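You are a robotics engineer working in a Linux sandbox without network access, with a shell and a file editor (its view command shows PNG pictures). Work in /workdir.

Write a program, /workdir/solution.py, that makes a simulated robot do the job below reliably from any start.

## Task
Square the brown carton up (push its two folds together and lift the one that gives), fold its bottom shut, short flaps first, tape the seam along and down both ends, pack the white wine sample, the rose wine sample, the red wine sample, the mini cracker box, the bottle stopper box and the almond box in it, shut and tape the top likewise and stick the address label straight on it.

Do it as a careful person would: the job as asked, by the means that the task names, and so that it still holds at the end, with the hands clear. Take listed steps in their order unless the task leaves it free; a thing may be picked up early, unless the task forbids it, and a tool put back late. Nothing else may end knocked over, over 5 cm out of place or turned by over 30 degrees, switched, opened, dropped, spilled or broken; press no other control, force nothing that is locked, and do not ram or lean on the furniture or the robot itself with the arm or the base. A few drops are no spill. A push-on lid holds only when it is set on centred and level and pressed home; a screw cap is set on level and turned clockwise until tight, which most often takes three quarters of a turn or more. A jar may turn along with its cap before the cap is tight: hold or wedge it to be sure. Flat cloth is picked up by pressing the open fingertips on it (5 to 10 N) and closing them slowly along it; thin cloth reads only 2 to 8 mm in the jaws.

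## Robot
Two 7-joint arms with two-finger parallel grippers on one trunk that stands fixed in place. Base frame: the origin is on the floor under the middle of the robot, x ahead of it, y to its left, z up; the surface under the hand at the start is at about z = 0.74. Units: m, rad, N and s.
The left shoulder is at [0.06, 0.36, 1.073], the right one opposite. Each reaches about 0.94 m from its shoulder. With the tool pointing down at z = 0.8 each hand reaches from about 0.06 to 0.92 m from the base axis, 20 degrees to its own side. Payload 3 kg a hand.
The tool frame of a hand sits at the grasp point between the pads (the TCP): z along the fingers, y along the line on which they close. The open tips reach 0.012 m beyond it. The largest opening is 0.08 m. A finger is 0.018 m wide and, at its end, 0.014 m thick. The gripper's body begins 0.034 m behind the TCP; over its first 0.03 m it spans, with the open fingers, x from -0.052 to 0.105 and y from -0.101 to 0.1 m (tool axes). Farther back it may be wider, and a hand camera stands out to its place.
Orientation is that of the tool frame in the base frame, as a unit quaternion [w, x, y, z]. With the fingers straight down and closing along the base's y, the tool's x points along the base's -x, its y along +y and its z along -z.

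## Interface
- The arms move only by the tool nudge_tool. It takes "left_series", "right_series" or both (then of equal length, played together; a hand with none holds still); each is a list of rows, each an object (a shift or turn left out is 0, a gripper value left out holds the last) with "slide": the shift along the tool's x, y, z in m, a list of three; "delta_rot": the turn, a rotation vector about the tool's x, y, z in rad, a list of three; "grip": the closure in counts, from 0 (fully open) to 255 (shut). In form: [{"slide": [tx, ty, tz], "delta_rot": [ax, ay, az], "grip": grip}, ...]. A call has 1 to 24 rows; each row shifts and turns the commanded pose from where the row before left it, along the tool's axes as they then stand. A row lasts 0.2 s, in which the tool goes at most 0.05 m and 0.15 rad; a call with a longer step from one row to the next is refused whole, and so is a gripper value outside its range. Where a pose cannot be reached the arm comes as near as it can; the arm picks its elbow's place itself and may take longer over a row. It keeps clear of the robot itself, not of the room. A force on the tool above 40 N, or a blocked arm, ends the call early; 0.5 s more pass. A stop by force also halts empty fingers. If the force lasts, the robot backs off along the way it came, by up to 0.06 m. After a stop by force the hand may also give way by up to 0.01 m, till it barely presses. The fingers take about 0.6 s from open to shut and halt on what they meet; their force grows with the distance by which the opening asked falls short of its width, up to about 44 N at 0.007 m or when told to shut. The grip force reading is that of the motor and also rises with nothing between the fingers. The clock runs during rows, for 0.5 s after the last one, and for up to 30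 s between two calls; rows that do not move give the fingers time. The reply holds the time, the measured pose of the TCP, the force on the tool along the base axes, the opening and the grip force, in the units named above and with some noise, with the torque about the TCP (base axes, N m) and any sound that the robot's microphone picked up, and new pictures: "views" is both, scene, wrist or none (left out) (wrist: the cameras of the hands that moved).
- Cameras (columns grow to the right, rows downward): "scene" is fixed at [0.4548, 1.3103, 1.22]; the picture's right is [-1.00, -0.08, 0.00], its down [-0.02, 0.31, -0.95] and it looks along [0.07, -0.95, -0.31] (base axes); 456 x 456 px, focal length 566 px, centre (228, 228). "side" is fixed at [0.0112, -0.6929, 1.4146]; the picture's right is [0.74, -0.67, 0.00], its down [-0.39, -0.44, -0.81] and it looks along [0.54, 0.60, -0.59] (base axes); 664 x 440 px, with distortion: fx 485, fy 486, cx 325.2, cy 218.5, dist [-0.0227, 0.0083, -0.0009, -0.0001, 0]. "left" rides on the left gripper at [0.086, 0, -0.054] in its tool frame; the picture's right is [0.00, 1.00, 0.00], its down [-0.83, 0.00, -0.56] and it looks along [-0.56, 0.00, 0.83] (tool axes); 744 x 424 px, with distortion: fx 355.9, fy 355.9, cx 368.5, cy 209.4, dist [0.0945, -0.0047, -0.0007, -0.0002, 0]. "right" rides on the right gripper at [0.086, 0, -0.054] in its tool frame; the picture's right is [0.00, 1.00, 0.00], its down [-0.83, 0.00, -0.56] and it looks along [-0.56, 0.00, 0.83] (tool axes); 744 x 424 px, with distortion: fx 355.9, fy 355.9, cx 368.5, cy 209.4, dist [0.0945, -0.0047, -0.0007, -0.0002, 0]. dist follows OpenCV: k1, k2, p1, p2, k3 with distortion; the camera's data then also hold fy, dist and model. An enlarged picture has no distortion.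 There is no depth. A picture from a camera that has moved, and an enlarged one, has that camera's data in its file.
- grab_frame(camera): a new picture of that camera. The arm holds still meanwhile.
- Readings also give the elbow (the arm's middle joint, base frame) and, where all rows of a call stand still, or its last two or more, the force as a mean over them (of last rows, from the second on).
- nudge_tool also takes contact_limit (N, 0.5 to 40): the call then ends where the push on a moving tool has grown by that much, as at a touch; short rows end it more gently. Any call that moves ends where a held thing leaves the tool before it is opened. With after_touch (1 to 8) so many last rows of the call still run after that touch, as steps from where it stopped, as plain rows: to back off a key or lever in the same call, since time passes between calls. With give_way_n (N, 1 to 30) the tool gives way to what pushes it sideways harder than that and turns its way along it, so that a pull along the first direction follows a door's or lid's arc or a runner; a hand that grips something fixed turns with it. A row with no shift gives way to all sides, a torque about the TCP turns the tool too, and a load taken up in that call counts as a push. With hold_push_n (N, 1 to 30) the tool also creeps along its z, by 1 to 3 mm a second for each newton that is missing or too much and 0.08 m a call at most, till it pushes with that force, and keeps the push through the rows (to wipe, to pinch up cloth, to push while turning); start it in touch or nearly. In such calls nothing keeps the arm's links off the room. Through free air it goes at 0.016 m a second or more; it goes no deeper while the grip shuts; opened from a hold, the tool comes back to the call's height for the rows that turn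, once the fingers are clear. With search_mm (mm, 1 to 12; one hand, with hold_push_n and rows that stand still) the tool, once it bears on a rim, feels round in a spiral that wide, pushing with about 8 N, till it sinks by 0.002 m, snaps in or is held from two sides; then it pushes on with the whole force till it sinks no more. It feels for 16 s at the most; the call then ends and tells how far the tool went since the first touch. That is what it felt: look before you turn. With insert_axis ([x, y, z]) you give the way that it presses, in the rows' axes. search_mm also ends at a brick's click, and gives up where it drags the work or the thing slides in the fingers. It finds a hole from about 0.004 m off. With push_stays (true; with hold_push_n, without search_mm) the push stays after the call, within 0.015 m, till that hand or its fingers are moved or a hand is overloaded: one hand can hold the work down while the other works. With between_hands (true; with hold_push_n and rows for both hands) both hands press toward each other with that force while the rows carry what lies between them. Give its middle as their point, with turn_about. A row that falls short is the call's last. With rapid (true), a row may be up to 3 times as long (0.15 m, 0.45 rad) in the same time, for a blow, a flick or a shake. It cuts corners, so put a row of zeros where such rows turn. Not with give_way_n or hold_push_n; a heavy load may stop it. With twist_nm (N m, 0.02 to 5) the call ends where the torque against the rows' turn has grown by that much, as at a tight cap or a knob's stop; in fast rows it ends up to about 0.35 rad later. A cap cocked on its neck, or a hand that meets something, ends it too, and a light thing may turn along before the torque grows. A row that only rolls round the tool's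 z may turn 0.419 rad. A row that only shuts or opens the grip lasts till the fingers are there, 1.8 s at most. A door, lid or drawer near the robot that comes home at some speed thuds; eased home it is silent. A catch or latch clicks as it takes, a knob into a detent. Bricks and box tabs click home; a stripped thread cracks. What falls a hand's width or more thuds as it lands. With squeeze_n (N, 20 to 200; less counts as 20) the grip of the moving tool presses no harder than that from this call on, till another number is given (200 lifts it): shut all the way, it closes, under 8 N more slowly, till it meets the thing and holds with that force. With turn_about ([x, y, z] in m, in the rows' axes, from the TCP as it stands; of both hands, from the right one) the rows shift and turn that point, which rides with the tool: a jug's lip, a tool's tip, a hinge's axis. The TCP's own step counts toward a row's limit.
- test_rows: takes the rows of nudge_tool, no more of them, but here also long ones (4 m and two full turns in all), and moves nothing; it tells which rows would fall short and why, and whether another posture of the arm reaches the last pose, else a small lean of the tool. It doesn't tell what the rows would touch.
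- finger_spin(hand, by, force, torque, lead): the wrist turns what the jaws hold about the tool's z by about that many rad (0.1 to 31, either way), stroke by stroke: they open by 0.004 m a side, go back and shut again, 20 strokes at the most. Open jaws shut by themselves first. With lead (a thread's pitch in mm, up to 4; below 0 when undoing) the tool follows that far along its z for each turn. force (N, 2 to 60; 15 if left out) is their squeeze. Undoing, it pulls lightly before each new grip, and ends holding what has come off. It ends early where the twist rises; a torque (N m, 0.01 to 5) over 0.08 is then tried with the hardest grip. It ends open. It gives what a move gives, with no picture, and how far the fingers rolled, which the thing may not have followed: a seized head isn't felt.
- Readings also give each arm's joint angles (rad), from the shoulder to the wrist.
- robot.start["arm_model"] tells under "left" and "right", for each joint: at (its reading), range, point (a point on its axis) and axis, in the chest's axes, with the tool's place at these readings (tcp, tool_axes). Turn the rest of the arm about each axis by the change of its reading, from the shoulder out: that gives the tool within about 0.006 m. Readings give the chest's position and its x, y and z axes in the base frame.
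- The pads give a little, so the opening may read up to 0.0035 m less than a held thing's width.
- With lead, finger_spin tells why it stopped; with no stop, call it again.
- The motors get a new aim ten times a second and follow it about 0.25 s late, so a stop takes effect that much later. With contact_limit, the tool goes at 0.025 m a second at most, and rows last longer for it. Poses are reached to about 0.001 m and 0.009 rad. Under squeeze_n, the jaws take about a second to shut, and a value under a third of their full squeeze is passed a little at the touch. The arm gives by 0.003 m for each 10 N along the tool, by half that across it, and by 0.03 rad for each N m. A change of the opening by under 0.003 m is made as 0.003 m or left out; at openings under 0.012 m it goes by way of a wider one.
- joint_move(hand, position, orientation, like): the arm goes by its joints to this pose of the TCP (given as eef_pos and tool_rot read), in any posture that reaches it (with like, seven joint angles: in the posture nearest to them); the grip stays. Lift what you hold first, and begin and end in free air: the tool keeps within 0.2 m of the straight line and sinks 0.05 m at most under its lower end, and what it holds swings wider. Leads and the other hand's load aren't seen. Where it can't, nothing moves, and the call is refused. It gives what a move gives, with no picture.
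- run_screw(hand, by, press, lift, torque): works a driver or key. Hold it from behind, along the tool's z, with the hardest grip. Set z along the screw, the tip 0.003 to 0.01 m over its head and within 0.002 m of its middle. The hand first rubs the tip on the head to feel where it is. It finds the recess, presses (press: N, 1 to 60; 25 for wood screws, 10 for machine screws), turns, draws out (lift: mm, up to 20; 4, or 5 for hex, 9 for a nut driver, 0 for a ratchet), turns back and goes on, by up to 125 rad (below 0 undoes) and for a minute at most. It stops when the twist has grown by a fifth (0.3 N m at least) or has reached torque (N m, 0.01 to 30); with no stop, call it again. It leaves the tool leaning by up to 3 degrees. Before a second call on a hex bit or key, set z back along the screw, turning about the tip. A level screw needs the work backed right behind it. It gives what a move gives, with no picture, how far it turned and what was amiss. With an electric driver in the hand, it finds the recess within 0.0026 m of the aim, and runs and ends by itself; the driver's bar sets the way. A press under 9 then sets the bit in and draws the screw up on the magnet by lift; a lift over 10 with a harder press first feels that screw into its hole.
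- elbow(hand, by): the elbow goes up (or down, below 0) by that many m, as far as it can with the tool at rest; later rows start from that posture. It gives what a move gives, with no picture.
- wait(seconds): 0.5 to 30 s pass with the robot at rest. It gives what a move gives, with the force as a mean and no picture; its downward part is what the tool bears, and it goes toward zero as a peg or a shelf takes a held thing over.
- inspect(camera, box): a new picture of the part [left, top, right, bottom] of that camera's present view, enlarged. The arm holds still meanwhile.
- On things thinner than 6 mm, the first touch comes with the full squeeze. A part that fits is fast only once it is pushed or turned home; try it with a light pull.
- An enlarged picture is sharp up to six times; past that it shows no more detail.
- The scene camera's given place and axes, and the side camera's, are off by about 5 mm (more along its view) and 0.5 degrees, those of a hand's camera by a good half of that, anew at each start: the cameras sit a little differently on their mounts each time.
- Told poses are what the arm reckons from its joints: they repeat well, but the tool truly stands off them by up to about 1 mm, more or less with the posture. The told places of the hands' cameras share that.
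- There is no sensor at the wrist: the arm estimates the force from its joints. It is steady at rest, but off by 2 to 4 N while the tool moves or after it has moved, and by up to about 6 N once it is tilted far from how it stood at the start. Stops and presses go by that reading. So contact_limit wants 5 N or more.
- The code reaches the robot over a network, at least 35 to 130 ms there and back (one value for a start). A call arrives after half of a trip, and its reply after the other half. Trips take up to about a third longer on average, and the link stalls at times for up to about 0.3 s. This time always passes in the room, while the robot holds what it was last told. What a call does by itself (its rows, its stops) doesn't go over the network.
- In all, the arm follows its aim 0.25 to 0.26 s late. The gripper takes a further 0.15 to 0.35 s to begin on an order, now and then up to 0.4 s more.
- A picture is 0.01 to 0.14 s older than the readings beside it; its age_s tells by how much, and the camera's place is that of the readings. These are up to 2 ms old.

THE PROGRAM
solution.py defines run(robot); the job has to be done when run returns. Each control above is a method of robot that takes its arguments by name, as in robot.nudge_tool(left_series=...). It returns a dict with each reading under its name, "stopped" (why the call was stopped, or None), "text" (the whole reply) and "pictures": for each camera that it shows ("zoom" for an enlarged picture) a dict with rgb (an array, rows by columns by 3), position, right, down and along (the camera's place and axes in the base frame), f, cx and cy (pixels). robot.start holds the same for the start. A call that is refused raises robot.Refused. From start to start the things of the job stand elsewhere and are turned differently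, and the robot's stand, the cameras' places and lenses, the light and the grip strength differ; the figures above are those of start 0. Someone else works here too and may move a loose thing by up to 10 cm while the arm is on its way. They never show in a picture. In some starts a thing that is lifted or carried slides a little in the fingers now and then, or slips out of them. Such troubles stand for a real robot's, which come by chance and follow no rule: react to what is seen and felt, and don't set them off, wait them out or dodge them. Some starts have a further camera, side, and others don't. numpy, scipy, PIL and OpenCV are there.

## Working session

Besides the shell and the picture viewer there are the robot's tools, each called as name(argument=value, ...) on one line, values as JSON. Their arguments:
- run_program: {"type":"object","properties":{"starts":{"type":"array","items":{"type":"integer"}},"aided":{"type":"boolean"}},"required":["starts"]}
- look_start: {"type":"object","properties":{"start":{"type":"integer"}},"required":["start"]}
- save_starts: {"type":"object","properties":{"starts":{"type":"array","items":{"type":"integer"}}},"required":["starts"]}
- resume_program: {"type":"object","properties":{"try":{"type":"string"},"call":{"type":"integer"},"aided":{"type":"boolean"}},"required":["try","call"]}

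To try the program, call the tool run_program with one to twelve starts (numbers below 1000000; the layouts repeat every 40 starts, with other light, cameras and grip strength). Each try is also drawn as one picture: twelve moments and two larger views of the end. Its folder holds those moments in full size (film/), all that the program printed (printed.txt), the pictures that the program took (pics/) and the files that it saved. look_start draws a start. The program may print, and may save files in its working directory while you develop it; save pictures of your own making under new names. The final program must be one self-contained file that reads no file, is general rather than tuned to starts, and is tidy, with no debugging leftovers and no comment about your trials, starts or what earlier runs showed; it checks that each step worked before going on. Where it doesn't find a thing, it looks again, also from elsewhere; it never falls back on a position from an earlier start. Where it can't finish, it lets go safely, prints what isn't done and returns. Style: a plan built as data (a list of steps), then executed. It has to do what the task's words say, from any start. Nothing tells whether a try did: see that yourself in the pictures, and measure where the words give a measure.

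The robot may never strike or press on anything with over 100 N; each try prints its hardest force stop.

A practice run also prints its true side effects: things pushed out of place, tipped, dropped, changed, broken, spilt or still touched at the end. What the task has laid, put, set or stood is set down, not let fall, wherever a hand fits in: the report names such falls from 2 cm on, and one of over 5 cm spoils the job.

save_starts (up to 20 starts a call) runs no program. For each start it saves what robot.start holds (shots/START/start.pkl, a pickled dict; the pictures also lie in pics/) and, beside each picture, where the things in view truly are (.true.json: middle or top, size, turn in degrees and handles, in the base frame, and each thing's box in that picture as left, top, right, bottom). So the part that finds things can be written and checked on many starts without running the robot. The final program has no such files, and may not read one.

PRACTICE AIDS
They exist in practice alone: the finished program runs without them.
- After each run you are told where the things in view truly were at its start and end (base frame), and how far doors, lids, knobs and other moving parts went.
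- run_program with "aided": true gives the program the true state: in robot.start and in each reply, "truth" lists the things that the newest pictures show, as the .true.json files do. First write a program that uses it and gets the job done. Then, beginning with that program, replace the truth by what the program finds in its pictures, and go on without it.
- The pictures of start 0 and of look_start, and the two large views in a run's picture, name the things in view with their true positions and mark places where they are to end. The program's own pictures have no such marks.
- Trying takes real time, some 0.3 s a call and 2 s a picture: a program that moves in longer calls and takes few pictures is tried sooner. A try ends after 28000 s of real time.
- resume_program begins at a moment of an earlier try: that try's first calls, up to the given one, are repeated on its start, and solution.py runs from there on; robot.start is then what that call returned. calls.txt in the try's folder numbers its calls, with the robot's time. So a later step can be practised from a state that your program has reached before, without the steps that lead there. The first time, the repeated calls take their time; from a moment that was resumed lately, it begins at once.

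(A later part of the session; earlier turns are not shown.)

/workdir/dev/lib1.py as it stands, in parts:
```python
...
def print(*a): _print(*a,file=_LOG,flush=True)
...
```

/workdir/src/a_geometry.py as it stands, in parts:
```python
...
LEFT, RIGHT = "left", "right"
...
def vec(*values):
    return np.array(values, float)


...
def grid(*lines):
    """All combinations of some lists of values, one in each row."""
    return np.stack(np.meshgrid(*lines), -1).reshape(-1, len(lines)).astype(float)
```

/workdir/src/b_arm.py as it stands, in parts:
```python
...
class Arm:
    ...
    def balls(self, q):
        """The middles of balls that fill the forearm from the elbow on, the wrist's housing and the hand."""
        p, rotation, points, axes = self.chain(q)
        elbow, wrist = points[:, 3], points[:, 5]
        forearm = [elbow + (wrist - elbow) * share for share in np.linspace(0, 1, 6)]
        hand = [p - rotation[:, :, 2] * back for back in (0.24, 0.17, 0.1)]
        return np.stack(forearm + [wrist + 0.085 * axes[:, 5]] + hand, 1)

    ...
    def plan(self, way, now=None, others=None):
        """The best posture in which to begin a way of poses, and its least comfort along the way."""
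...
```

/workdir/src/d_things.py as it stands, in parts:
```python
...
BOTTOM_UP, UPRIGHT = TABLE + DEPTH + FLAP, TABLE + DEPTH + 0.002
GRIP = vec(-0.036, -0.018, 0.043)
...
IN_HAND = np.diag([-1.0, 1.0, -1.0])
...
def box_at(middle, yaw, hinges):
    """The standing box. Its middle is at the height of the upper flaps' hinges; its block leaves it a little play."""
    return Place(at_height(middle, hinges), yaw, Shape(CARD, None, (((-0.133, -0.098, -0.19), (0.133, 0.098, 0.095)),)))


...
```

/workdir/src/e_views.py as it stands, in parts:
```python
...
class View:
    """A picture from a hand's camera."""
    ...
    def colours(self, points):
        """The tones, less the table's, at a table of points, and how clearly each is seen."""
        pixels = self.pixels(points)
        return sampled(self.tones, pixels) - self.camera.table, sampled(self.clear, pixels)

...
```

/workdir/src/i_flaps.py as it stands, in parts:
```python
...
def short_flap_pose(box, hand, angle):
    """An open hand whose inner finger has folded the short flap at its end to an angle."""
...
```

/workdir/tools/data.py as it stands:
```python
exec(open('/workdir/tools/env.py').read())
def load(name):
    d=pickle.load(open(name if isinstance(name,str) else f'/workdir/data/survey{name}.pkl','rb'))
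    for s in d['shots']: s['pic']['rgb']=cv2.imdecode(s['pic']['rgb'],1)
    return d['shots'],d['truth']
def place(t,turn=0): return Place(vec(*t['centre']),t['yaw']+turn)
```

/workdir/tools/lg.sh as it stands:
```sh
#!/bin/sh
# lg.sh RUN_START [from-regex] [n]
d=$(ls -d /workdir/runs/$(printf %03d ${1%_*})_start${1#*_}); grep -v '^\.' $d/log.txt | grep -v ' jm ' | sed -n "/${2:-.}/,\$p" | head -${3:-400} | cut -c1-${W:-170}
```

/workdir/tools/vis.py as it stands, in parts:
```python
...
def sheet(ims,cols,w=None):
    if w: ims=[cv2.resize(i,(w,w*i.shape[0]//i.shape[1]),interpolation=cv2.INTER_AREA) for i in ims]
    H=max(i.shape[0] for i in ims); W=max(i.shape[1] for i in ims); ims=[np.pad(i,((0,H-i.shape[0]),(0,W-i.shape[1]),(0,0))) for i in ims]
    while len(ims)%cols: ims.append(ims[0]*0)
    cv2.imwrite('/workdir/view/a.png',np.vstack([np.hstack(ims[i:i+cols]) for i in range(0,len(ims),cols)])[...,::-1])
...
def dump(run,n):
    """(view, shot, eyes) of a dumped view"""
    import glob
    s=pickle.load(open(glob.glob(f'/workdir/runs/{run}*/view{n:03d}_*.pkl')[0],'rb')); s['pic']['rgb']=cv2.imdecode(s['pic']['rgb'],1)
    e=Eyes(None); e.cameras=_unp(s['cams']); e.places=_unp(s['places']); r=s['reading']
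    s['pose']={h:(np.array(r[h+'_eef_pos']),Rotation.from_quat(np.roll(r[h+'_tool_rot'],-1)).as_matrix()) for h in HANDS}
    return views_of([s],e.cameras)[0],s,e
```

```bash
cd /workdir; for s in 47 26 3 15; do echo "=== $s"; grep -n -B7 'TROUBLE' runs/071_start$s/log.txt | grep -v find | cut -d- -f2- | cut -c1-190 | head -9; done; grep -n -B4 TROUBLE runs/071_start14/log.txt | head -5 | cut -c1-220
```

```text
=== 47
 393.2 l [0.511 0.228 0.944] e [0 0 5] 0.01 F [-4 -1 16] w0.079  
    handle -15.5 [-3.1 -0.1  0.1  0.2 -0.1] 0.99 [ 1. -1. -0.]
 398.3 l [0.511 0.228 0.944] e [0 1 5] 0.01 F [-4 -2 16] w0.079   heard: rip, rip, rip, rip
 398.3 r [0.296 0.151 1.079] e [-1 -1 -1] 0.01 F [-1  1 -3] w0.022   heard: rip, rip, rip, rip
    handle -5.0 [-4.4  0.5  0.   0.5 -0.4] 1.00 [ 1. -1. -0.]
 403.8 l [0.513 0.229 0.944] e [2 2 5] 0.01 F [ 6  3 10] w0.079  
 403.8 r [0.276 0.154 1.016] e [-5  2  8] 0.08 F [-15  -5  20] w0.027 [ 0.16  0.06  0.85  2.57  2.51  1.12 -0.77] 
253:TROUBLE the right hand fell short by 0.010 m and 0.08 rad @tape_seam:1615 draw_tape:1593 move:317 follow:294
-
=== 26
    handle -5.0 [ 0.   0.1  0.   0.4 -0.2] 0.90 [-1. -0. -1.]
 347.6 l [0.556 0.226 0.944] e [0 0 5] 0.00 F [-2  0 10] w0.080   heard: rip, rip
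 347.6 r [0.325 0.16  1.016] e [-1  0  5] 0.05 F [0 0 8] w0.029 [ 0.27  0.13  0.67  2.47  2.46  1.07 -0.74]  heard: rip, rip
 349.2 l [0.556 0.226 0.944] e [0 0 5] 0.00 F [-2  0 10] w0.080  
 349.2 r [0.326 0.16  0.996] e [0 0 6] 0.07 F [0 0 9] w0.032 [ 0.27  0.2   0.66  2.46  2.45  1.09 -0.8 ] 
 351.6 l [0.556 0.226 0.944] e [0 0 5] 0.00 F [-2  1 10] w0.080   heard: rip, rip
 351.6 r [0.366 0.16  1.031] e [-1  2 10] 0.11 F [-2 -2 17] w0.034 [ 0.22  0.16  0.65  2.39  2.36  1.04 -0.41]  heard: rip, rip
225:TROUBLE the right hand fell short by 0.010 m and 0.11 rad @tape_seam:1615 draw_tape:1596 move:317 follow:294
-
=== 3
    handle -5.0 [-2.4  1.1  0.   7.5 -0.7] 1.00 [3. 0. 3.]
 320.9 l [0.515 0.265 0.943] e [0 0 4] 0.00 F [-4  0 12] w0.080   heard: rip
 320.9 r [0.285 0.193 1.006] e [1 0 1] 0.06 F [-1  0  7] w0.030 [ 0.3   0.2   0.76  2.44  2.55  1.03 -0.84]  heard: rip
 322.1 l [0.515 0.265 0.943] e [0 0 4] 0.00 F [-4  1 12] w0.080  
 322.1 r [0.284 0.193 0.996] e [ 0 -1  3] 0.07 F [-3  0  9] w0.032 [ 0.3   0.24  0.74  2.44  2.54  1.05 -0.88] 
 324.5 l [0.519 0.27  0.943] e [4 5 4] 0.00 F [ 9 12  7] w0.077  
 324.5 r [0.318 0.192 1.034] e [-8 -1 10] 0.11 F [-22 -12  30] w0.033 [ 0.24  0.17  0.76  2.38  2.45  1.   -0.47] 
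205:TROUBLE the right hand fell short by 0.012 m and 0.11 rad @tape_seam:1615 draw_tape:1596 move:317 follow:294
-
=== 15
 345.1 r [0.698 0.146 1.117] e [-1  0  2] 0.01 F [0 2 8] w0.022  
    handle -14.5 [-2.1  0.4  0.5 -0.9  0.4] 1.00 [ 1. -0.  0.]
 350.4 l [0.554 0.228 0.944] e [0 0 4] 0.00 F [ 0  1 15] w0.080   heard: rip, rip, rip, rip
 350.4 r [0.337 0.157 1.079] e [-3 -3 -1] 0.03 F [-1  2  2] w0.022   heard: rip, rip, rip, rip
    handle -5.0 [-2.3  1.5  0.2 -0.8 -0.3] 1.00 [ 0. -0.  0.]
 351.4 l [0.554 0.228 0.944] e [0 0 4] 0.00 F [-1  2 16] w0.080  
 351.4 r [0.337 0.157 1.079] e [14 -4 71] 0.13 F [-1  2  1] w0.022 [-0.43  1.44  1.51  2.56 -0.19 -0.58  1.  ] 
232:TROUBLE the right hand fell short by 0.072 m and 0.13 rad @tape_seam:1615 draw_tape:1593 move:317 follow:294
-
158- 229.8 l [0.699 0.372 1.123] jm [ 0.01  0.26 -0.03  1.6   0.    1.29 -1.68] 
159-.231.5 l [0.735 0.219 0.992] e [-1  0  0] 0.01 F [0 0 1] w0.080  
160- 235.4 r [0.34  0.102 1.123] jm [-0.6   0.39  1.78  1.98 -0.4   1.27 -3.31] 
161- 236.8 r [0.349 0.2   1.069] e [ -4 -51  77] 0.01 F [ 1 -3  0] w0.080  
162:TROUBLE the right hand fell short by 0.092 m and 0.01 rad @fold_flaps:1455 fold_three_flaps:1428 fold_short_flaps:1401 move:317 follow:294
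```

```bash
cd /workdir; W=150 tools/lg.sh 71_26 '== tape' 40 | grep -v ' l \['; echo; W=150 tools/lg.sh 71_3 '== tape' 36 | grep -v ' l \['; echo; W=170 tools/lg.sh 71_68 '== tape' 200 | grep -E 'handle|tape|snap|rip|TROUB|IN |LABEL|skew|frail' | grep -v ' l \['
```

```text
== tape 280 00:03
    carton [ 0.5733  0.1627 -2.5579 -0.7897 82.6016 61.3451 81.5213 49.0534] 380 0.80 [0. 0.]
    CMP box [0.573 0.163] -3 err [0 0] -0.8 l88 r87 f51 b49 w90 z0.927
    tape gun right -1 0 0 0 0.014
    CMP tape gun [ 0.722 -0.265] 14 err [0 1] 0.5 
    handle -17.5 [ 7.7  0.2 -0.6 -0.5  0.1] 0.98 [-0. -1. -1.]
 298.6 r [ 0.691 -0.291  0.783] e [-1  0  0] 0.01 F [-4 -4  6] w0.022  
    handle -16.0 [-5.7 -0.5  0.2 -0.4  0.4] 1.00 [-0. -1. -1.]
 322.5 r [0.765 0.14  1.093] e [2 0 0] 0.02 F [ 3 -4 -5] w0.022   heard: rip, rip
 327.5 r [0.702 0.142 1.119] e [ 2 -1  6] 0.03 F [ 8 -2  6] w0.024   heard: rip
    handle -19.0 [-7.9  0.   0.8 -0.   0.4] 1.00 [-1. -0. -2.]
 342.1 r [0.338 0.159 1.083] e [-2  0  3] 0.01 F [-1 -2  2] w0.022   heard: rip, rip, rip
    handle -5.0 [ 0.   0.1  0.   0.4 -0.2] 0.90 [-1. -0. -1.]
 347.6 r [0.325 0.16  1.016] e [-1  0  5] 0.05 F [0 0 8] w0.029 [ 0.27  0.13  0.67  2.47  2.46  1.07 -0.74]  heard: rip, rip
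 349.2 r [0.326 0.16  0.996] e [0 0 6] 0.07 F [0 0 9] w0.032 [ 0.27  0.2   0.66  2.46  2.45  1.09 -0.8 ] 
 351.6 r [0.366 0.16  1.031] e [-1  2 10] 0.11 F [-2 -2 17] w0.034 [ 0.22  0.16  0.65  2.39  2.36  1.04 -0.41]  heard: rip, rip
TROUBLE the right hand fell short by 0.010 m and 0.11 rad @tape_seam:1615 draw_tape:1596 move:317 follow:294
 354.1 r [0.366 0.13  1.03 ] e [ 1  0 -1] 0.02 F [ 0  2 15] w0.035  
 355.2 r [0.369 0.128 1.053] e [ 3 -1 -7] 0.08 F [ 0 -1  0] w0.033 [ 0.18  0.02  0.64  2.48  2.32  1.08 -0.21] 
 365.1 r [ 0.42 -0.46  1.14] e [0 0 0] 0.01 F [-2 -2 -1] w0.080   heard: thud, thud
    carton [ 0.505   0.1686 -1.0815 -0.7413 86.2151 66.6926 86.6883 63.1654] 406 0.80 [0. 0.]
    CMP box [0.505 0.169] -1 err [0 0] -0.5 l90 r90 f90 b90 w90 z0.927
    carton [ 0.5057  0.1682 -0.996  -0.6361 90.     89.5779 90.     92.6579] 417 0.93 [0. 0.]
    CMP box [0.506 0.168] -1 err [ 1 -1] -0.4 l90 r90 f90 b90 w90 z0.927
 427.9 r [0.623 0.058 0.917] e [ 1 -4  0] 0.00 F [-2 -8  0] w0.080  
 428.9 r [0.631 0.058 0.916] e [ 1 -4 -1] 0.00 F [ -3 -10   2] w0.080  

== tape 253 00:03
    carton [ 0.5337  0.2023 -1.1731 -0.7475 82.2534 60.4357 82.118  49.6595] 381 0.81 [0. 0.]
    CMP box [0.534 0.202] -1 err [-1 -2] -0.0 l88 r88 f51 b49 w89 z0.927
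    tape gun right -1 0 0 0 0.014
    CMP tape gun [ 0.78  -0.139] 0 err [2 1] 0.4 
    handle -13.5 [ 0.2  0.6 -0.  -0.9  0.3] 1.00 [ 2. -1.  1.]
    handle -12.5 [-1.5  0.9  0.1  3.8 -0.2] 1.00 [ 2. -0.  3.]
 301.1 r [0.66  0.186 1.116] e [-1  0  3] 0.01 F [1 2 5] w0.022   heard: rip, rip
    handle -11.5 [-0.4  0.8  0.2  2.9 -0.2] 1.00 [ 2. -0.  3.]
 315.4 r [0.302 0.192 1.078] e [-1 -1  0] 0.02 F [ 1 -1  2] w0.022   heard: rip, rip, rip, rip
    handle -5.0 [-2.4  1.1  0.   7.5 -0.7] 1.00 [3. 0. 3.]
 320.9 r [0.285 0.193 1.006] e [1 0 1] 0.06 F [-1  0  7] w0.030 [ 0.3   0.2   0.76  2.44  2.55  1.03 -0.84]  heard: rip
 322.1 r [0.284 0.193 0.996] e [ 0 -1  3] 0.07 F [-3  0  9] w0.032 [ 0.3   0.24  0.74  2.44  2.54  1.05 -0.88] 
 324.5 r [0.318 0.192 1.034] e [-8 -1 10] 0.11 F [-22 -12  30] w0.033 [ 0.24  0.17  0.76  2.38  2.45  1.   -0.47] 
TROUBLE the right hand fell short by 0.012 m and 0.11 rad @tape_seam:1615 draw_tape:1596 move:317 follow:294
 327.0 r [0.327 0.162 1.026] e [10  0 -8] 0.07 F [ 1 -2  6] w0.036 [ 0.19  0.13  0.75  2.46  2.44  1.08 -0.4 ] 
 327.9 r [0.328 0.163 1.056] e [ 0  1 -4] 0.06 F [ 0  0 -5] w0.028 [ 0.19  0.02  0.76  2.46  2.41  1.02 -0.23]  heard: snap
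 333.4 r [ 0.42 -0.46  1.14] e [0 0 0] 0.00 F [-2  1 -7] w0.027  
 339.8 r [ 0.42 -0.46  1.14] e [0 0 0] 0.00 F [ 1  2 -1] w0.080   heard: thud, thud, thud
    carton [ 0.5347  0.2041 -0.4748 -0.524  90.     91.071  90.     91.4341] 394 0.93 [0. 0.]
    CMP box [0.535 0.204] -0 err [-1 -1] 0.7 l90 r90 f90 b90 w90 z0.927
    tape 1 [41 37 34 34 33 35 37 39 40 40 34 30] [2 1 1 1 2 3 2 3 2 1 1 2 1 1 2]
    tape -1 [45 44 43 46 47 45 43 43 41 39 37 37] [2 2 1 0 1 1 1 1 1 0 1 0 0 1 1]
    tape gun right -1 0 0 0 0.014

== tape 345 00:05
    tape gun right -1 0 0 0 0.014
    CMP tape gun [ 0.679 -0.313] 343 err [1 1] -0.5 
    handle -15.5 [-1.2  0.4 -0.4 -0.9  0.5] 1.00 [-0. -1.  0.]
    handle -16.0 [-4.2  0.6  0.4 -0.2  0.4] 1.00 [-0. -1.  0.]
 388.4 r [0.743 0.084 1.096] e [ 1 -2  1] 0.02 F [ 3 -2 -8] w0.022   heard: rip, rip
 393.4 r [0.678 0.094 1.118] e [-1  0  3] 0.01 F [1 0 2] w0.022   heard: rip, rip
    handle -16.5 [-4.2  0.4  0.2 -0.4  0.4] 1.00 [-1. -1.  0.]
 406.5 r [0.319 0.137 1.08 ] e [-1  0  0] 0.02 F [-2 -1 -5] w0.022   heard: rip, rip, rip, rip
    handle -16.5 [-5.9  1.   0.6 -0.4 -0.1] 1.00 [ 0. -0. -0.]
 412.0 r [0.295 0.141 1.011] e [-1  1  1] 0.02 F [-4  0 -5] w0.022   heard: rip
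 415.7 r [0.339 0.135 1.033] e [-1  1  2] 0.01 F [-5 -1 -7] w0.022   heard: snap
    tape 1 [17 18 19 20 22 24 28 32 33 34 32 30] [30 28 28 27 25 25 24 24 24 24 23  2  0  1  0]
    tape -1 [42 42 43 44 49 52 43 43 39 33 31 43] [45 42 42 42 40 39 41 39 39 37 37 15  1  1  1]
    IN whi 80,-20,25 y0 t0
    IN whi 78,-20,25 y0 t0 | ros -80,-18,25 y0 t0
    IN whi 97,-22,25 y0 t0 | ros -77,-20,25 y0 t0 | red 61,-19,25 y0 t0
    frail 0.0414 1.6
    IN whi 95,-21,25 y0 t0 | ros -99,-19,25 y0 t0 | red 59,-19,25 y0 t0 | min -60,-19,24 y0 t0
TROUBLE stopped in row 8 (left hand): the held thing left the tool; the commanded pose is now the measured one @pack:1762 put_in:1728 carry:1156 move:317 follow:287
    IN whi 96,-22,25 y0 t0 | ros -98,-20,25 y0 t0 | red 59,-19,25 y0 t0 | min -59,-20,24 y0 t0 | bot 1,-21,20 y0 t0
    IN whi 96,-22,25 y0 t0 | ros -98,-20,25 y0 t0 | red 59,-19,25 y0 t0 | min -59,-20,24 y0 t0 | bot 1,-21,20 y0 t0 | alm 0,-20,51 y0 t0
== tape2 941 00:22
    tape gun right -1 0 0 0 0.014
    CMP tape gun [ 0.679 -0.313] 342 err [0 2] 0.1 
    handle -15.0 [-0.5  0.6 -0.6 -1.2  0.4] 1.00 [-0. -1.  0.]
    handle -15.0 [-2.5  0.9  0.1 -0.7  0.1] 1.00 [-0. -1. -0.]
 983.3 r [0.76  0.094 1.011] e [ 2 -1  0] 0.02 F [ 5 -2 -6] w0.022   heard: rip, snap, rip, rip
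 988.3 r [0.694 0.102 1.034] e [-1  1  3] 0.01 F [ 1 -1  0] w0.022   heard: rip, rip
    handle -15.5 [-2.7  0.5  0.3 -0.6  0.4] 1.00 [-0. -1. -0.]
 1001.6 r [0.335 0.134 0.997] e [-1  0  1] 0.02 F [ 0 -2 -5] w0.022   heard: rip, rip, rip, rip
    handle -15.5 [-4.2  1.1  0.  -0.3  0.1] 1.00 [ 0. -1.  0.]
 1007.1 r [0.31  0.137 0.928] e [-2  0  2] 0.02 F [-3  0 -6] w0.022   heard: rip, rip
 1008.4 r [0.31  0.137 0.916] e [-2  0  1] 0.02 F [-3 -1 -6] w0.022   heard: snap, rip
 1010.8 r [0.354 0.133 0.949] e [-1  0  2] 0.02 F [-6 -1 -6] w0.022   heard: snap
    tape 1 [16 15 17 19 22 25 26 28 29 29 30 31] [27 24 23 24 24 24 24 23 27 29 29 27 28 29 27]
    tape -1 [44 44 44 42 51 53 42 44 40 38 34 44] [34 33 30 30 26 28 28 27 26 25 24 25 22 23 18]
    label skew 0.1
    LABEL [  4. -43.   2.] yaw 0.3 tilt 0
```

```bash
cd /workdir; ls runs/071_start68/ | grep -E 'tape2|_tape_' | tr '\n' ' '; cat > /tmp/v.py <<'E'
exec(open('/workdir/tools/vis.py').read())
import glob
fs=sorted(glob.glob('/workdir/runs/071_start68/view*_tape2_*'))[-2:]
sheet([dump('071_start68',int(f.split('view')[1][:3]))[1]['pic']['rgb'] for f in fs],2,600)
E
python3 /tmp/v.py; sed -n '/== tape2/,/== gun2/p' runs/071_start68/log.txt | grep -v find | grep -E '^.(97[5-9]|98[0-9]|100[0-9]|101[0-3])' | cut -c1-110
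```

```text
state_tape2.pkl view030_tape_l.pkl view031_tape_r.pkl view032_tape_r.pkl view033_tape_r.pkl view034_tape_r.pkl view035_tape_r.pkl view036_tape_r.pkl view037_tape_r.pkl view038_tape_l.pkl view039_tape_r.pkl view040_tape_l.pkl view041_tape_r.pkl view092_tape2_l.pkl view093_tape2_r.pkl view094_tape2_r.pkl view095_tape2_r.pkl view096_tape2_r.pkl view097_tape2_r.pkl view098_tape2_r.pkl view099_tape2_r.pkl view100_tape2_l.pkl view101_tape2_r.pkl view102_tape2_l.pkl view103_tape2_r.pkl  975.6 l [0.549 0.129 0.857] e [0 0 6] 0.00 F [-2  1 14] w0.079  
 975.6 r [ 0.75  -0.054  0.989] e [-1  0  0] 0.00 F [ 0 -3 -7] w0.022  
 977.8 l [0.549 0.129 0.857] e [0 0 6] 0.00 F [-2  1 14] w0.079  
.977.8 r [0.764 0.096 0.98 ] e [1 1 0] 0.00 F [-1  0 -6] w0.022  
 983.3 l [0.549 0.129 0.857] e [0 0 6] 0.00 F [-2  1 14] w0.079   heard: rip, snap, rip, rip
 983.3 r [0.76  0.094 1.011] e [ 2 -1  0] 0.02 F [ 5 -2 -6] w0.022   heard: rip, snap, rip, rip
 988.3 l [0.549 0.128 0.857] e [ 0 -1  6] 0.00 F [-2  1 14] w0.079   heard: rip, rip
 988.3 r [0.694 0.102 1.034] e [-1  1  3] 0.01 F [ 1 -1  0] w0.022   heard: rip, rip
.989.7 l [0.549 0.129 0.891] e [-1  0  0] 0.00 F [1 1 2] w0.080  
 1001.6 l [0.554 0.192 0.86 ] e [0 0 4] 0.00 F [-1  1 10] w0.080   heard: rip, rip, rip, rip
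 1001.6 r [0.335 0.134 0.997] e [-1  0  1] 0.02 F [ 0 -2 -5] w0.022   heard: rip, rip, rip, rip
 1007.1 l [0.555 0.192 0.86 ] e [0 0 4] 0.00 F [-2  2 12] w0.080   heard: rip, rip
 1007.1 r [0.31  0.137 0.928] e [-2  0  2] 0.02 F [-3  0 -6] w0.022   heard: rip, rip
 1008.4 l [0.555 0.192 0.86 ] e [0 0 4] 0.00 F [-2  2 12] w0.080   heard: snap, rip
 1008.4 r [0.31  0.137 0.916] e [-2  0  1] 0.02 F [-3 -1 -6] w0.022   heard: snap, rip
 1010.8 l [0.555 0.192 0.86 ] e [0 0 4] 0.00 F [-2  2 12] w0.080   heard: snap
 1010.8 r [0.354 0.133 0.949] e [-1  0  2] 0.02 F [-6 -1 -6] w0.022   heard: snap
 1012.5 l [0.555 0.192 0.86 ] e [0 0 4] 0.00 F [-3  2 12] w0.080  
.1012.5 r [0.321 0.136 0.945] e [1 0 2] 0.01 F [ 1  0 -4] w0.022  
```

View /workdir/view/a.png

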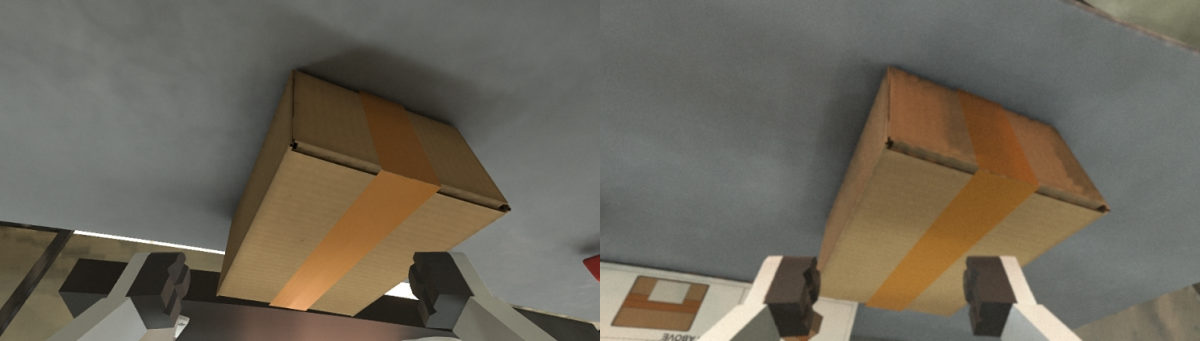

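```bash
cd /workdir; cat > /tmp/hv.py <<'E'
exec(open('/workdir/tools/vis.py').read())
import glob
def handle_views(runs):
    for r in runs:
        for f in sorted(glob.glob(f'/workdir/runs/{r}/view*_tape*_r.pkl')):
            v,s,e=dump(r,int(f.split('view')[1][:3]))
            if abs(s['reading']['right_grip_width']-.022)<.004:
                p,R=s['pose'][RIGHT]; t=s['truth']['red tape gun']
                yield r,v,s,e,(R.T @ (vec(*t['centre']) - p) - IN_HAND @ (vec(0, 0, .029) - GRIP))*1000
E
cat > /tmp/v.py <<'E'
exec(open('/tmp/hv.py').read())
ims=[]
for r,v,s,e,t in handle_views(['071_start26','071_start3','071_start47']):
    ims.append(s['pic']['rgb'][150:424,230:510]); 
sheet(ims[:12],4,280)
E
python3 /tmp/v.py
```

```text
(no output)
```

View /workdir/view/a.png

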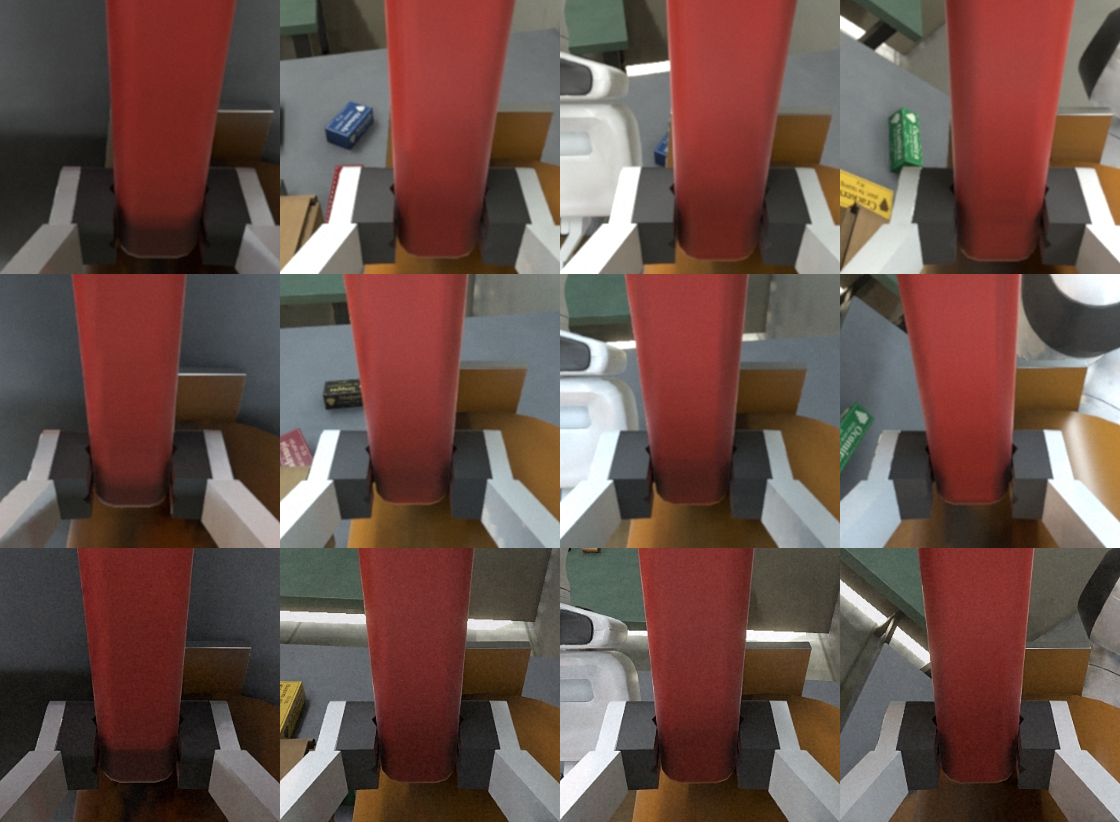

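```bash
cd /workdir; cat src/e_views.py | sed -n 1,75p; cat > /tmp/v.py <<'E'
exec(open('/tmp/hv.py').read())
last=None
for r,v,s,e,t in handle_views(['071_start26','071_start3','071_start47','071_start68','071_start15','069_start47','069_start26']):
    p,R=s['pose'][RIGHT]; line = np.arange(-0.003, -0.03, -0.00025); pts=grid(line, np.linspace(-0.005, 0.005, 11), 0.001).reshape(11, -1, 3) @ R.T + p
    c0=v.colours(pts)[1].min(0).mean()
    v=View(v.camera,s['pic']); colours, clear = v.colours(pts)
    L, red, yellow = colours.mean(0).T; ok=clear.min(0)==1
    a=line[np.argmax(np.cumsum(((yellow < 0.53 * red) & ok) - 0.5))]
    h=yellow-0.53*red; st=correlate1d(h,[-1]*6+[0]+[1]*6,mode='nearest')*ok
    print('\n'+r[:3]+r[9:] if r!=last else '',end=' '); last=r; print('%.1f/%.1f[%d]%s'%(a*1e3,line[np.argmax(st)]*1e3,round(t[0]),'M'*int(c0<.2)),end='')
E
python3 /tmp/v.py
```

```text
# ---------------------------------------------------------------- pictures
# A thing is known by its paint and its faces, which are flat and have four corners each.

def tones(rgb):
    """Lightness, red against green and green against blue, all as logarithms."""
    r, g, b = np.moveaxis(np.log(rgb.astype(np.float32) + 12), -1, 0)
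    return np.stack([(r + g + b) / 3, r - g, g - b], -1)


def likeness(colours, paint):
    """From 0 to 1, how well tones lie in the ranges of any of a paint's colours."""
    depths = [(np.minimum(colours - least, most - colours) / np.float32([0.4, 0.06, 0.06])).min(-1)
              for least, most in np.float32(paint).reshape(-1, 3, 2).transpose(0, 2, 1)]
    return np.clip(np.max(depths, 0) + 0.5, 0, 1)


def sampled(image, pixels):
    """An image's values at a table of pixels, zero outside of it."""
    return cv2.remap(image, pixels.astype(np.float32), None, cv2.INTER_LINEAR)


@dataclass
class Camera:
    """What is learnt of a hand's camera: how it is shifted and turned on its mount, and the table's tones in it."""
    error: np.ndarray = field(default_factory=lambda: np.zeros(6))
    table: np.ndarray = field(default_factory=lambda: np.zeros(3, np.float32))


class View:
    """A picture from a hand's camera."""

    def __init__(self, camera, picture):
        self.camera, self.picture = camera, picture
        self.tones = tones(cv2.GaussianBlur(picture["rgb"], (0, 0), 0.7))
        self.clear = np.ones(self.tones.shape[:2], np.float32)
        self.told = np.column_stack([picture[axis] for axis in ("right", "down", "along")])

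    @property
    def position(self):
        return self.picture["position"] + self.told @ self.camera.error[:3]

    @property
    def axes(self):
        return self.told @ cv2.Rodrigues(self.camera.error[3:])[0]

    def pixels(self, points):
        local = (points - self.position) @ self.axes
        x, y = np.moveaxis(np.clip(local[..., :2] / np.maximum(local[..., 2:], 1e-3), -2, 2), -1, 0)
        k1, k2, p1, p2, k3 = self.picture.get("dist", np.zeros(5))
        square = np.minimum(x * x + y * y, 2)
        lens = 1 + square * (k1 + square * (k2 + square * k3))
        u = x * lens + 2 * p1 * x * y + p2 * (square + 2 * x * x)
        v = y * lens + 2 * p2 * x * y + p1 * (square + 2 * y * y)
        f = self.picture["f"]
        return np.stack([self.picture["cx"] + f * u, self.picture["cy"] + self.picture.get("fy", f) * v], -1)

    def colours(self, points):
        """The tones, less the table's, at a table of points, and how clearly each is seen."""
        pixels = self.pixels(points)
        return sampled(self.tones, pixels) - self.camera.table, sampled(self.clear, pixels)

    def hide(self, balls):
        """Marks what balls cover as not to be looked at."""
        middles, radii = balls[:, :3], balls[:, 3]
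        depths = (middles - self.position) @ self.axes[:, 2]
        ranges = np.linalg.norm(middles - self.position, axis=1)
        for pixel, depth, reach, radius in zip(self.pixels(middles), depths, ranges, radii):
            if depth > 0.45 * reach > radius / 2:
                size = self.picture["f"] * (radius + 0.005) * reach / depth ** 2
                cv2.circle(self.clear, np.round(pixel).astype(int).tolist(), round(size), 0, -1)

    def planes(self, faces):
        """For each edge of the faces, the normal of the plane through it and the camera."""

07126 -17.8/-17.8[0]M -18.0/-18.5[0]M -19.3/-19.8[-1]M -20.0/-19.0[-1]M
0713 -13.5/-14.5[2] -12.3/-13.3[2] -11.8/-12.5[2] -12.3/-12.0[3]M
07147 -14.5/-14.0[2] -16.3/-16.8[0] -15.8/-16.3[1] -16.8/-16.8[1]M -16.8/-16.3[0] -17.8/-18.3[1] -16.8/-17.5[0] -17.8/-18.0[1]M -15.8/-15.0[1]
07168 -15.8/-16.8[0]M -16.3/-17.0[0]M -16.8/-17.3[-1]M -17.8/-16.5[0]M -15.0/-15.0[0]M -15.3/-16.0[0]M -15.5/-16.8[0]M -16.5/-15.8[0]M
07115 -14.8/-15.8[1] -14.8/-15.5[0] -14.5/-14.8[1] -15.8/-15.0[0]M -16.0/-17.3[0] -15.8/-16.3[-1] -16.0/-16.3[-1] -17.5/-16.3[0]M -15.0/-16.3[1] -14.5/-15.5[1] -15.0/-15.5[1]M -17.0/-16.0[1] -15.0/-16.0[0] -15.8/-16.5[0] -15.3/-15.8[0] -17.0/-16.3[1]M
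06947 -15.5/-15.5[1] -16.5/-17.0[0] -16.3/-16.8[0] -19.8/-20.0[-2]M -21.8/-22.3[-3] -14.5/-14.3[2] -14.5/-15.3[1] -15.0/-15.8[1] -15.5/-15.8[1]M -18.0/-18.5[-3]
06926 -14.0/-13.8[1]M -14.3/-15.0[1]M -13.8/-14.3[1]M -15.8/-15.5[0]M -15.5/-16.5[-1]M -15.3/-16.0[0]M -15.0/-15.3[0]M -15.5/-16.3[1]M -15.0/-15.8[0]M -15.3/-15.0[0]M -15.5/-16.3[1]M -15.5/-16.3[1]M
```

```bash
cd /workdir; cat > /tmp/v.py <<'E'
exec(open('/tmp/hv.py').read())
np.set_printoptions(precision=2)
last=None;k=0
for r,v,s,e,t in handle_views(['071_start26','071_start3','071_start68','071_start15']):
    k=k+1 if r==last else 0; last=r
    if k<4 or r.endswith('68') and k in(5,6,7): print(r[9:],np.array(s['reading']['right_joint angles']),np.array(s['reading']['right_elbow']),s['pose'][RIGHT][0])
E
python3 /tmp/v.py; W=150 tools/lg.sh 71_47 'TROUBLE' 150 | grep -v ' l \[' | grep -B9 -A14 'left the tool' | cut -c1-130 | head -32
```

```text
26 [-0.54  0.88  0.7   1.81 -0.79  0.77  0.33] [ 0.33 -0.46  1.23] [ 0.69 -0.29  0.78]
26 [-0.11  1.29  1.2   1.1   0.68  0.65  1.26] [ 0.38 -0.32  1.13] [0.77 0.14 1.06]
26 [-0.29  1.18  1.35  1.48  0.77  0.46  1.19] [ 0.37 -0.37  1.18] [0.7  0.14 1.11]
26 [ 0.25 -0.05  0.68  2.45  2.42  1.   -0.36] [ 0.09 -0.3   1.39] [0.34 0.16 1.08]
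3 [-0.07  0.96  0.46  1.45 -0.5   0.85  0.54] [ 0.36 -0.34  1.19] [ 0.74 -0.16  0.78]
3 [-0.03  1.2   1.09  1.16  0.91  0.63  1.14] [ 0.37 -0.3   1.15] [0.73 0.18 1.06]
3 [-0.2   1.06  1.25  1.49  1.04  0.47  1.04] [ 0.36 -0.34  1.21] [0.66 0.19 1.12]
3 [ 0.26  0.01  0.78  2.41  2.5   0.95 -0.45] [ 0.1  -0.29  1.39] [0.3  0.19 1.08]
68 [-0.12  0.59  0.17  2.08 -0.21  0.49  0.51] [ 0.3  -0.37  1.29] [ 0.64 -0.32  0.78]
68 [-0.1   0.89  0.77  1.39  1.41  0.81  0.93] [ 0.35 -0.33  1.23] [0.75 0.09 1.06]
68 [-0.22  0.66  0.89  1.66  1.58  0.77  0.85] [ 0.3  -0.35  1.29] [0.68 0.09 1.12]
68 [-0.26 -0.39  1.22  2.59  2.62  1.14 -0.17] [-0.01 -0.26  1.38] [0.32 0.14 1.08]
68 [-0.04  1.11  0.75  1.22  1.31  0.84  0.9 ] [ 0.37 -0.32  1.16] [0.76 0.1  0.98]
68 [-0.18  0.88  0.87  1.57  1.48  0.76  0.78] [ 0.34 -0.35  1.23] [0.69 0.1  1.03]
68 [-0.38  0.38  1.26  2.5   2.42  0.95 -0.77] [ 0.22 -0.34  1.36] [0.34 0.13 1.  ]
15 [-0.59  0.81  0.72  1.95 -0.82  0.71  0.5 ] [ 0.32 -0.47  1.24] [ 0.66 -0.29  0.78]
15 [-0.1   1.33  1.24  1.08  0.61  0.64  1.29] [ 0.38 -0.31  1.12] [0.77 0.14 1.06]
15 [-0.29  1.2   1.37  1.47  0.72  0.45  1.22] [ 0.37 -0.37  1.17] [0.7  0.15 1.12]
15 [-0.43  1.44  1.51  2.56 -0.2  -0.58  0.99] [ 0.38 -0.42  1.11] [0.34 0.16 1.08]
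    tape 1 [27 27 28 30 31 32 33 34 36 34 32 20] [18 16 17 15 16 16 16 17 16 16 16  6  1  1  0]
    tape -1 [52 49 44 52 55 52 44 39 38 39 36 40] [1 3 1 2 2 3 2 3 4 3 2 1 3 2 3]
    carton [ 0.5752  0.1802 10.6866  0.2696 90.     87.9469 90.     87.952 ] 383 0.90 [0. 0.]
    CMP box [0.575 0.18 ] 11 err [ 1 -1] 0.3 l90 r90 f90 b90 w90 z0.927
    carton [ 0.5307  0.1598  0.1032  0.1016 90.     89.9754 90.     90.1693] 394 0.90 [0. 0.]
    CMP box [0.531 0.16 ] 0 err [0 0] 0.1 l90 r90 f90 b90 w90 z0.927
    tape gun right -1 0 0 0 0.014
    CMP tape gun [ 0.567 -0.407] -3 err [1 0] 0.1 
    handle -15.5 [-0.9 -0.1 -0.8 -0.2 -0.3] 0.98 [ 1. -0. -0.]
 672.3 r [0.728 0.138 1.065] e [ 0 -8  1] 0.01 F [-1  0  1] w0.000  row 7 (right hand): the held thing left the tool; the comma he
TROUBLE stopped in row 7 (right hand): the held thing left the tool; the commanded pose is now the measured one @tape_seam:1615 dr
    carton [ 0.5307  0.1592  0.1018  0.0406 90.     90.7897 90.     91.3014] 392 0.93 [0. 0.]
    CMP box [0.531 0.159] 0 err [0 0] 0.1 l90 r90 f90 b90 w90 z0.927
    tape 1 [27 26 28 30 32 35 37 39 38 38 38 35] [20 19 18 17 17 16 15 16 16 16 16  4  0  1  0]
    tape -1 [47 48 47 46 43 42 42 38 37 36 35 37] [1 2 2 1 2 1 2 1 1 2 2 1 3 3 2]
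    tape gun right -1 0 0 0 0.014
TROUBLE the tape gun is not to be seen @tape_seam:1615 draw_tape:1576 take:1116 locate:907
GAVE UP
```

```bash
cd /workdir; ls runs/071_start47/ | tail -22 | tr '\n' ' '; grep find runs/071_start47/log.txt | tail -8; cat > /tmp/v.py <<'E'
exec(open('/workdir/tools/vis.py').read())
import glob
fs=sorted(glob.glob('/workdir/runs/071_start47/view*'))[-8:]
D=[dump('071_start47',int(f.split('view')[1][:3])) for f in fs]
print(D[-1][1]['truth']['red tape gun']); 
sheet([d[1]['pic']['rgb'] for d in D[:4]],2,520)
E
python3 /tmp/v.py
```

```text
view079_tape_l.pkl view080_tape_r.pkl view081_tape_l.pkl view082_tape_r.pkl view083_tape_r.pkl view084_tape_r.pkl view085_tape_l.pkl view086_tape_r.pkl view087_tape_l.pkl view088_tape_r.pkl view089_tape_l.pkl view090_tape_r.pkl view091_tape_l.pkl view092_tape_r.pkl view093_tape_l.pkl view094_tape_r.pkl view095_tape_l.pkl view096_tape_r.pkl view097_tape_l.pkl view098_tape_r.pkl view099_tape_l.pkl view100_tape_r.pkl .   find tape gun 0.29 0.08 170 [  0.9964   0.2372 240.2282]
.   find tape gun 0.24 0.07 311 [  1.0208   0.1499 108.9877]
.   find tape gun 0.27 0.23 270 [ 0.9789  0.1853 55.6295]
.   find tape gun 0.25 0.05 344 [  0.9203   0.275  241.5062]
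.   find tape gun 0.32 0.10 306 [  0.9868   0.2415 239.3564]
.   find tape gun 0.29 0.07 600 [  1.0156   0.1499 107.5343]
.   find tape gun 0.29 0.22 575 [ 0.9721  0.1737 56.8551]
.   find tape gun 0.29 0.05 786 [  0.8979   0.2721 267.9116]
{'name': 'red tape gun', 'centre': [0.566, -0.407, 0.769], 'size': [0.307, 0.125, 0.058], 'yaw': -3.0, 'tilt': 0, 'foot_top_z': [0.74, 0.798], 'handles': [[0.472, -0.419, 0.769]]}
```

View /workdir/view/a.png

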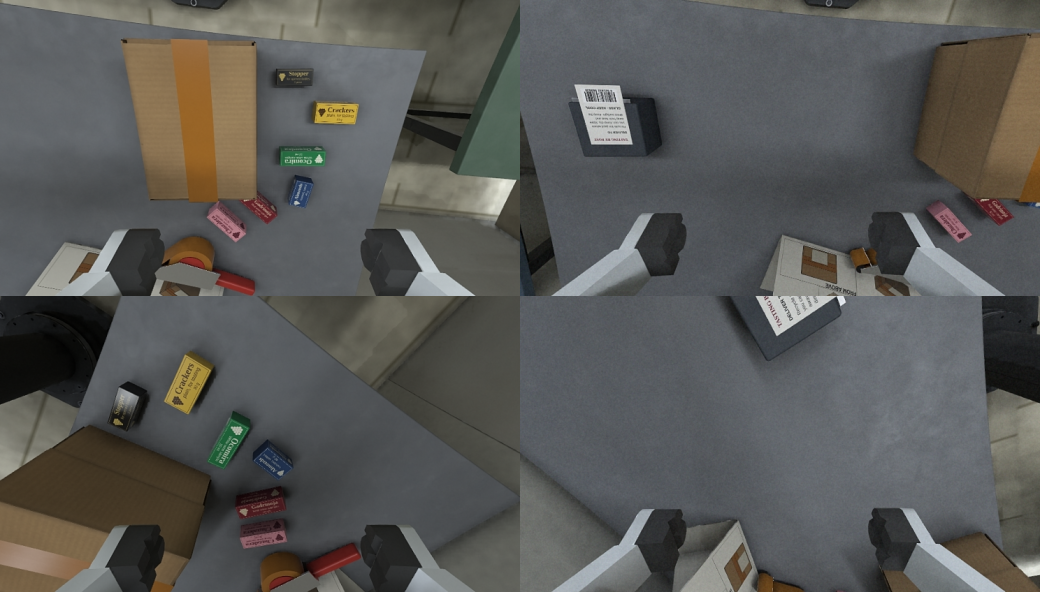

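```bash
cd /workdir
cat > /tmp/d1.py <<'E'
exec(open('/workdir/tools/vis.py').read())
np.set_printoptions(precision=2)
for k in (1,100): print(dump('071_start47',k)[1]['truth']['carton leaflet'])
for x,y,yaw in ((.53,.16,0),(.53,.2,0),(.53,.24,0),(.55,.26,-5),(.61,.14,-5)):
  for h in (BOTTOM_UP,UPRIGHT):
    box=box_at(vec(x,y,0),yaw,h)
    wr=[short_flap_pose(box,RIGHT,a) for a in (-15,122)]; wl=[short_flap_pose(box,LEFT,a) for a in (-15,122)]
    qr,cr=ARM[RIGHT].plan(wr); B=ARM[RIGHT].balls(qr[None])[0]; ql,cl=ARM[LEFT].plan(wl,None,B); q0,c0=ARM[LEFT].plan(wl)
    d=lambda q:np.linalg.norm(ARM[LEFT].balls(q[None])[0][:6,None]-B,axis=2).min()
    print(x,y,h,'%.2f %.2f'%(cr,cl),ql,'d %.3f (%.3f)'%(d(ql),d(q0)))
E
python3 /tmp/d1.py
```

```text
Traceback (most recent call last):
  File "/tmp/d1.py", line 3, in <module>
    for k in (1,100): print(dump('071_start47',k)[1]['truth']['carton leaflet'])
                            ~~~~~~~~~~~~~~~~~~~~~~~~~~~~~~~~~^^^^^^^^^^^^^^^^^^
KeyError: 'carton leaflet'
```

```bash
cd /workdir; sed -i 's/(1,100)/(9,100)/' /tmp/d1.py; python3 /tmp/d1.py
```

```text
Traceback (most recent call last):
  File "/tmp/d1.py", line 3, in <module>
    for k in (9,100): print(dump('071_start47',k)[1]['truth']['carton leaflet'])
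                            ~~~~~~~~~~~~~~~~~~~~~~~~~~~~~~~~~^^^^^^^^^^^^^^^^^^
KeyError: 'carton leaflet'
```

```bash
cd /workdir; sed -i "s/for k in (9,100): .*/print([(k,t['centre'],t['yaw']) for k in (20,40,60,88,100) if (t:=dump('071_start47',k)[1]['truth'].get('carton leaflet'))])/" /tmp/d1.py; python3 /tmp/d1.py
```

```text
[(20, [0.974, -0.071, 0.873], -92.0), (40, [0.974, -0.071, 0.873], -92.0), (60, [0.974, -0.071, 0.873], -92.0), (88, [0.974, -0.071, 0.873], -92.0), (100, [0.974, -0.071, 0.873], -92.0)]
0.53 0.16 0.9269999999999999 0.45 0.45 [-0.31  0.72  0.85  1.49 -0.56  1.2  -0.94] d 0.201 (0.138)
0.53 0.16 0.843 0.45 0.45 [-0.2   0.76  0.67  1.55 -0.53  1.02 -0.95] d 0.205 (0.153)
0.53 0.2 0.9269999999999999 0.45 0.45 [-0.47  0.75  0.99  1.54 -0.66  1.21 -0.94] d 0.198 (0.119)
0.53 0.2 0.843 0.45 0.45 [-0.37  0.78  0.8   1.6  -0.63  1.03 -0.94] d 0.203 (0.144)
0.53 0.24 0.9269999999999999 0.45 0.45 [-0.64  0.83  1.15  1.58 -0.79  1.26 -0.92] d 0.197 (0.108)
0.53 0.24 0.843 0.45 0.45 [-0.54  0.84  0.95  1.64 -0.76  1.07 -0.93] d 0.201 (0.135)
0.55 0.26 0.9269999999999999 0.45 0.41 [ 2.46 -1.17 -1.68  1.46 -1.16  1.51 -0.91] d 0.192 (0.077)
0.55 0.26 0.843 0.45 0.40 [-0.62  1.04  1.15  1.54 -0.99  1.23 -0.95] d 0.182 (0.112)
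0.61 0.14 0.9269999999999999 0.44 -0.02 [-0.07  1.17  1.09  0.78 -0.95  1.55 -1.06] d 0.148 (0.108)
0.61 0.14 0.843 0.45 0.22 [-0.18  1.4   1.38  0.89 -1.32  1.53 -0.97] d 0.173 (0.102)
```

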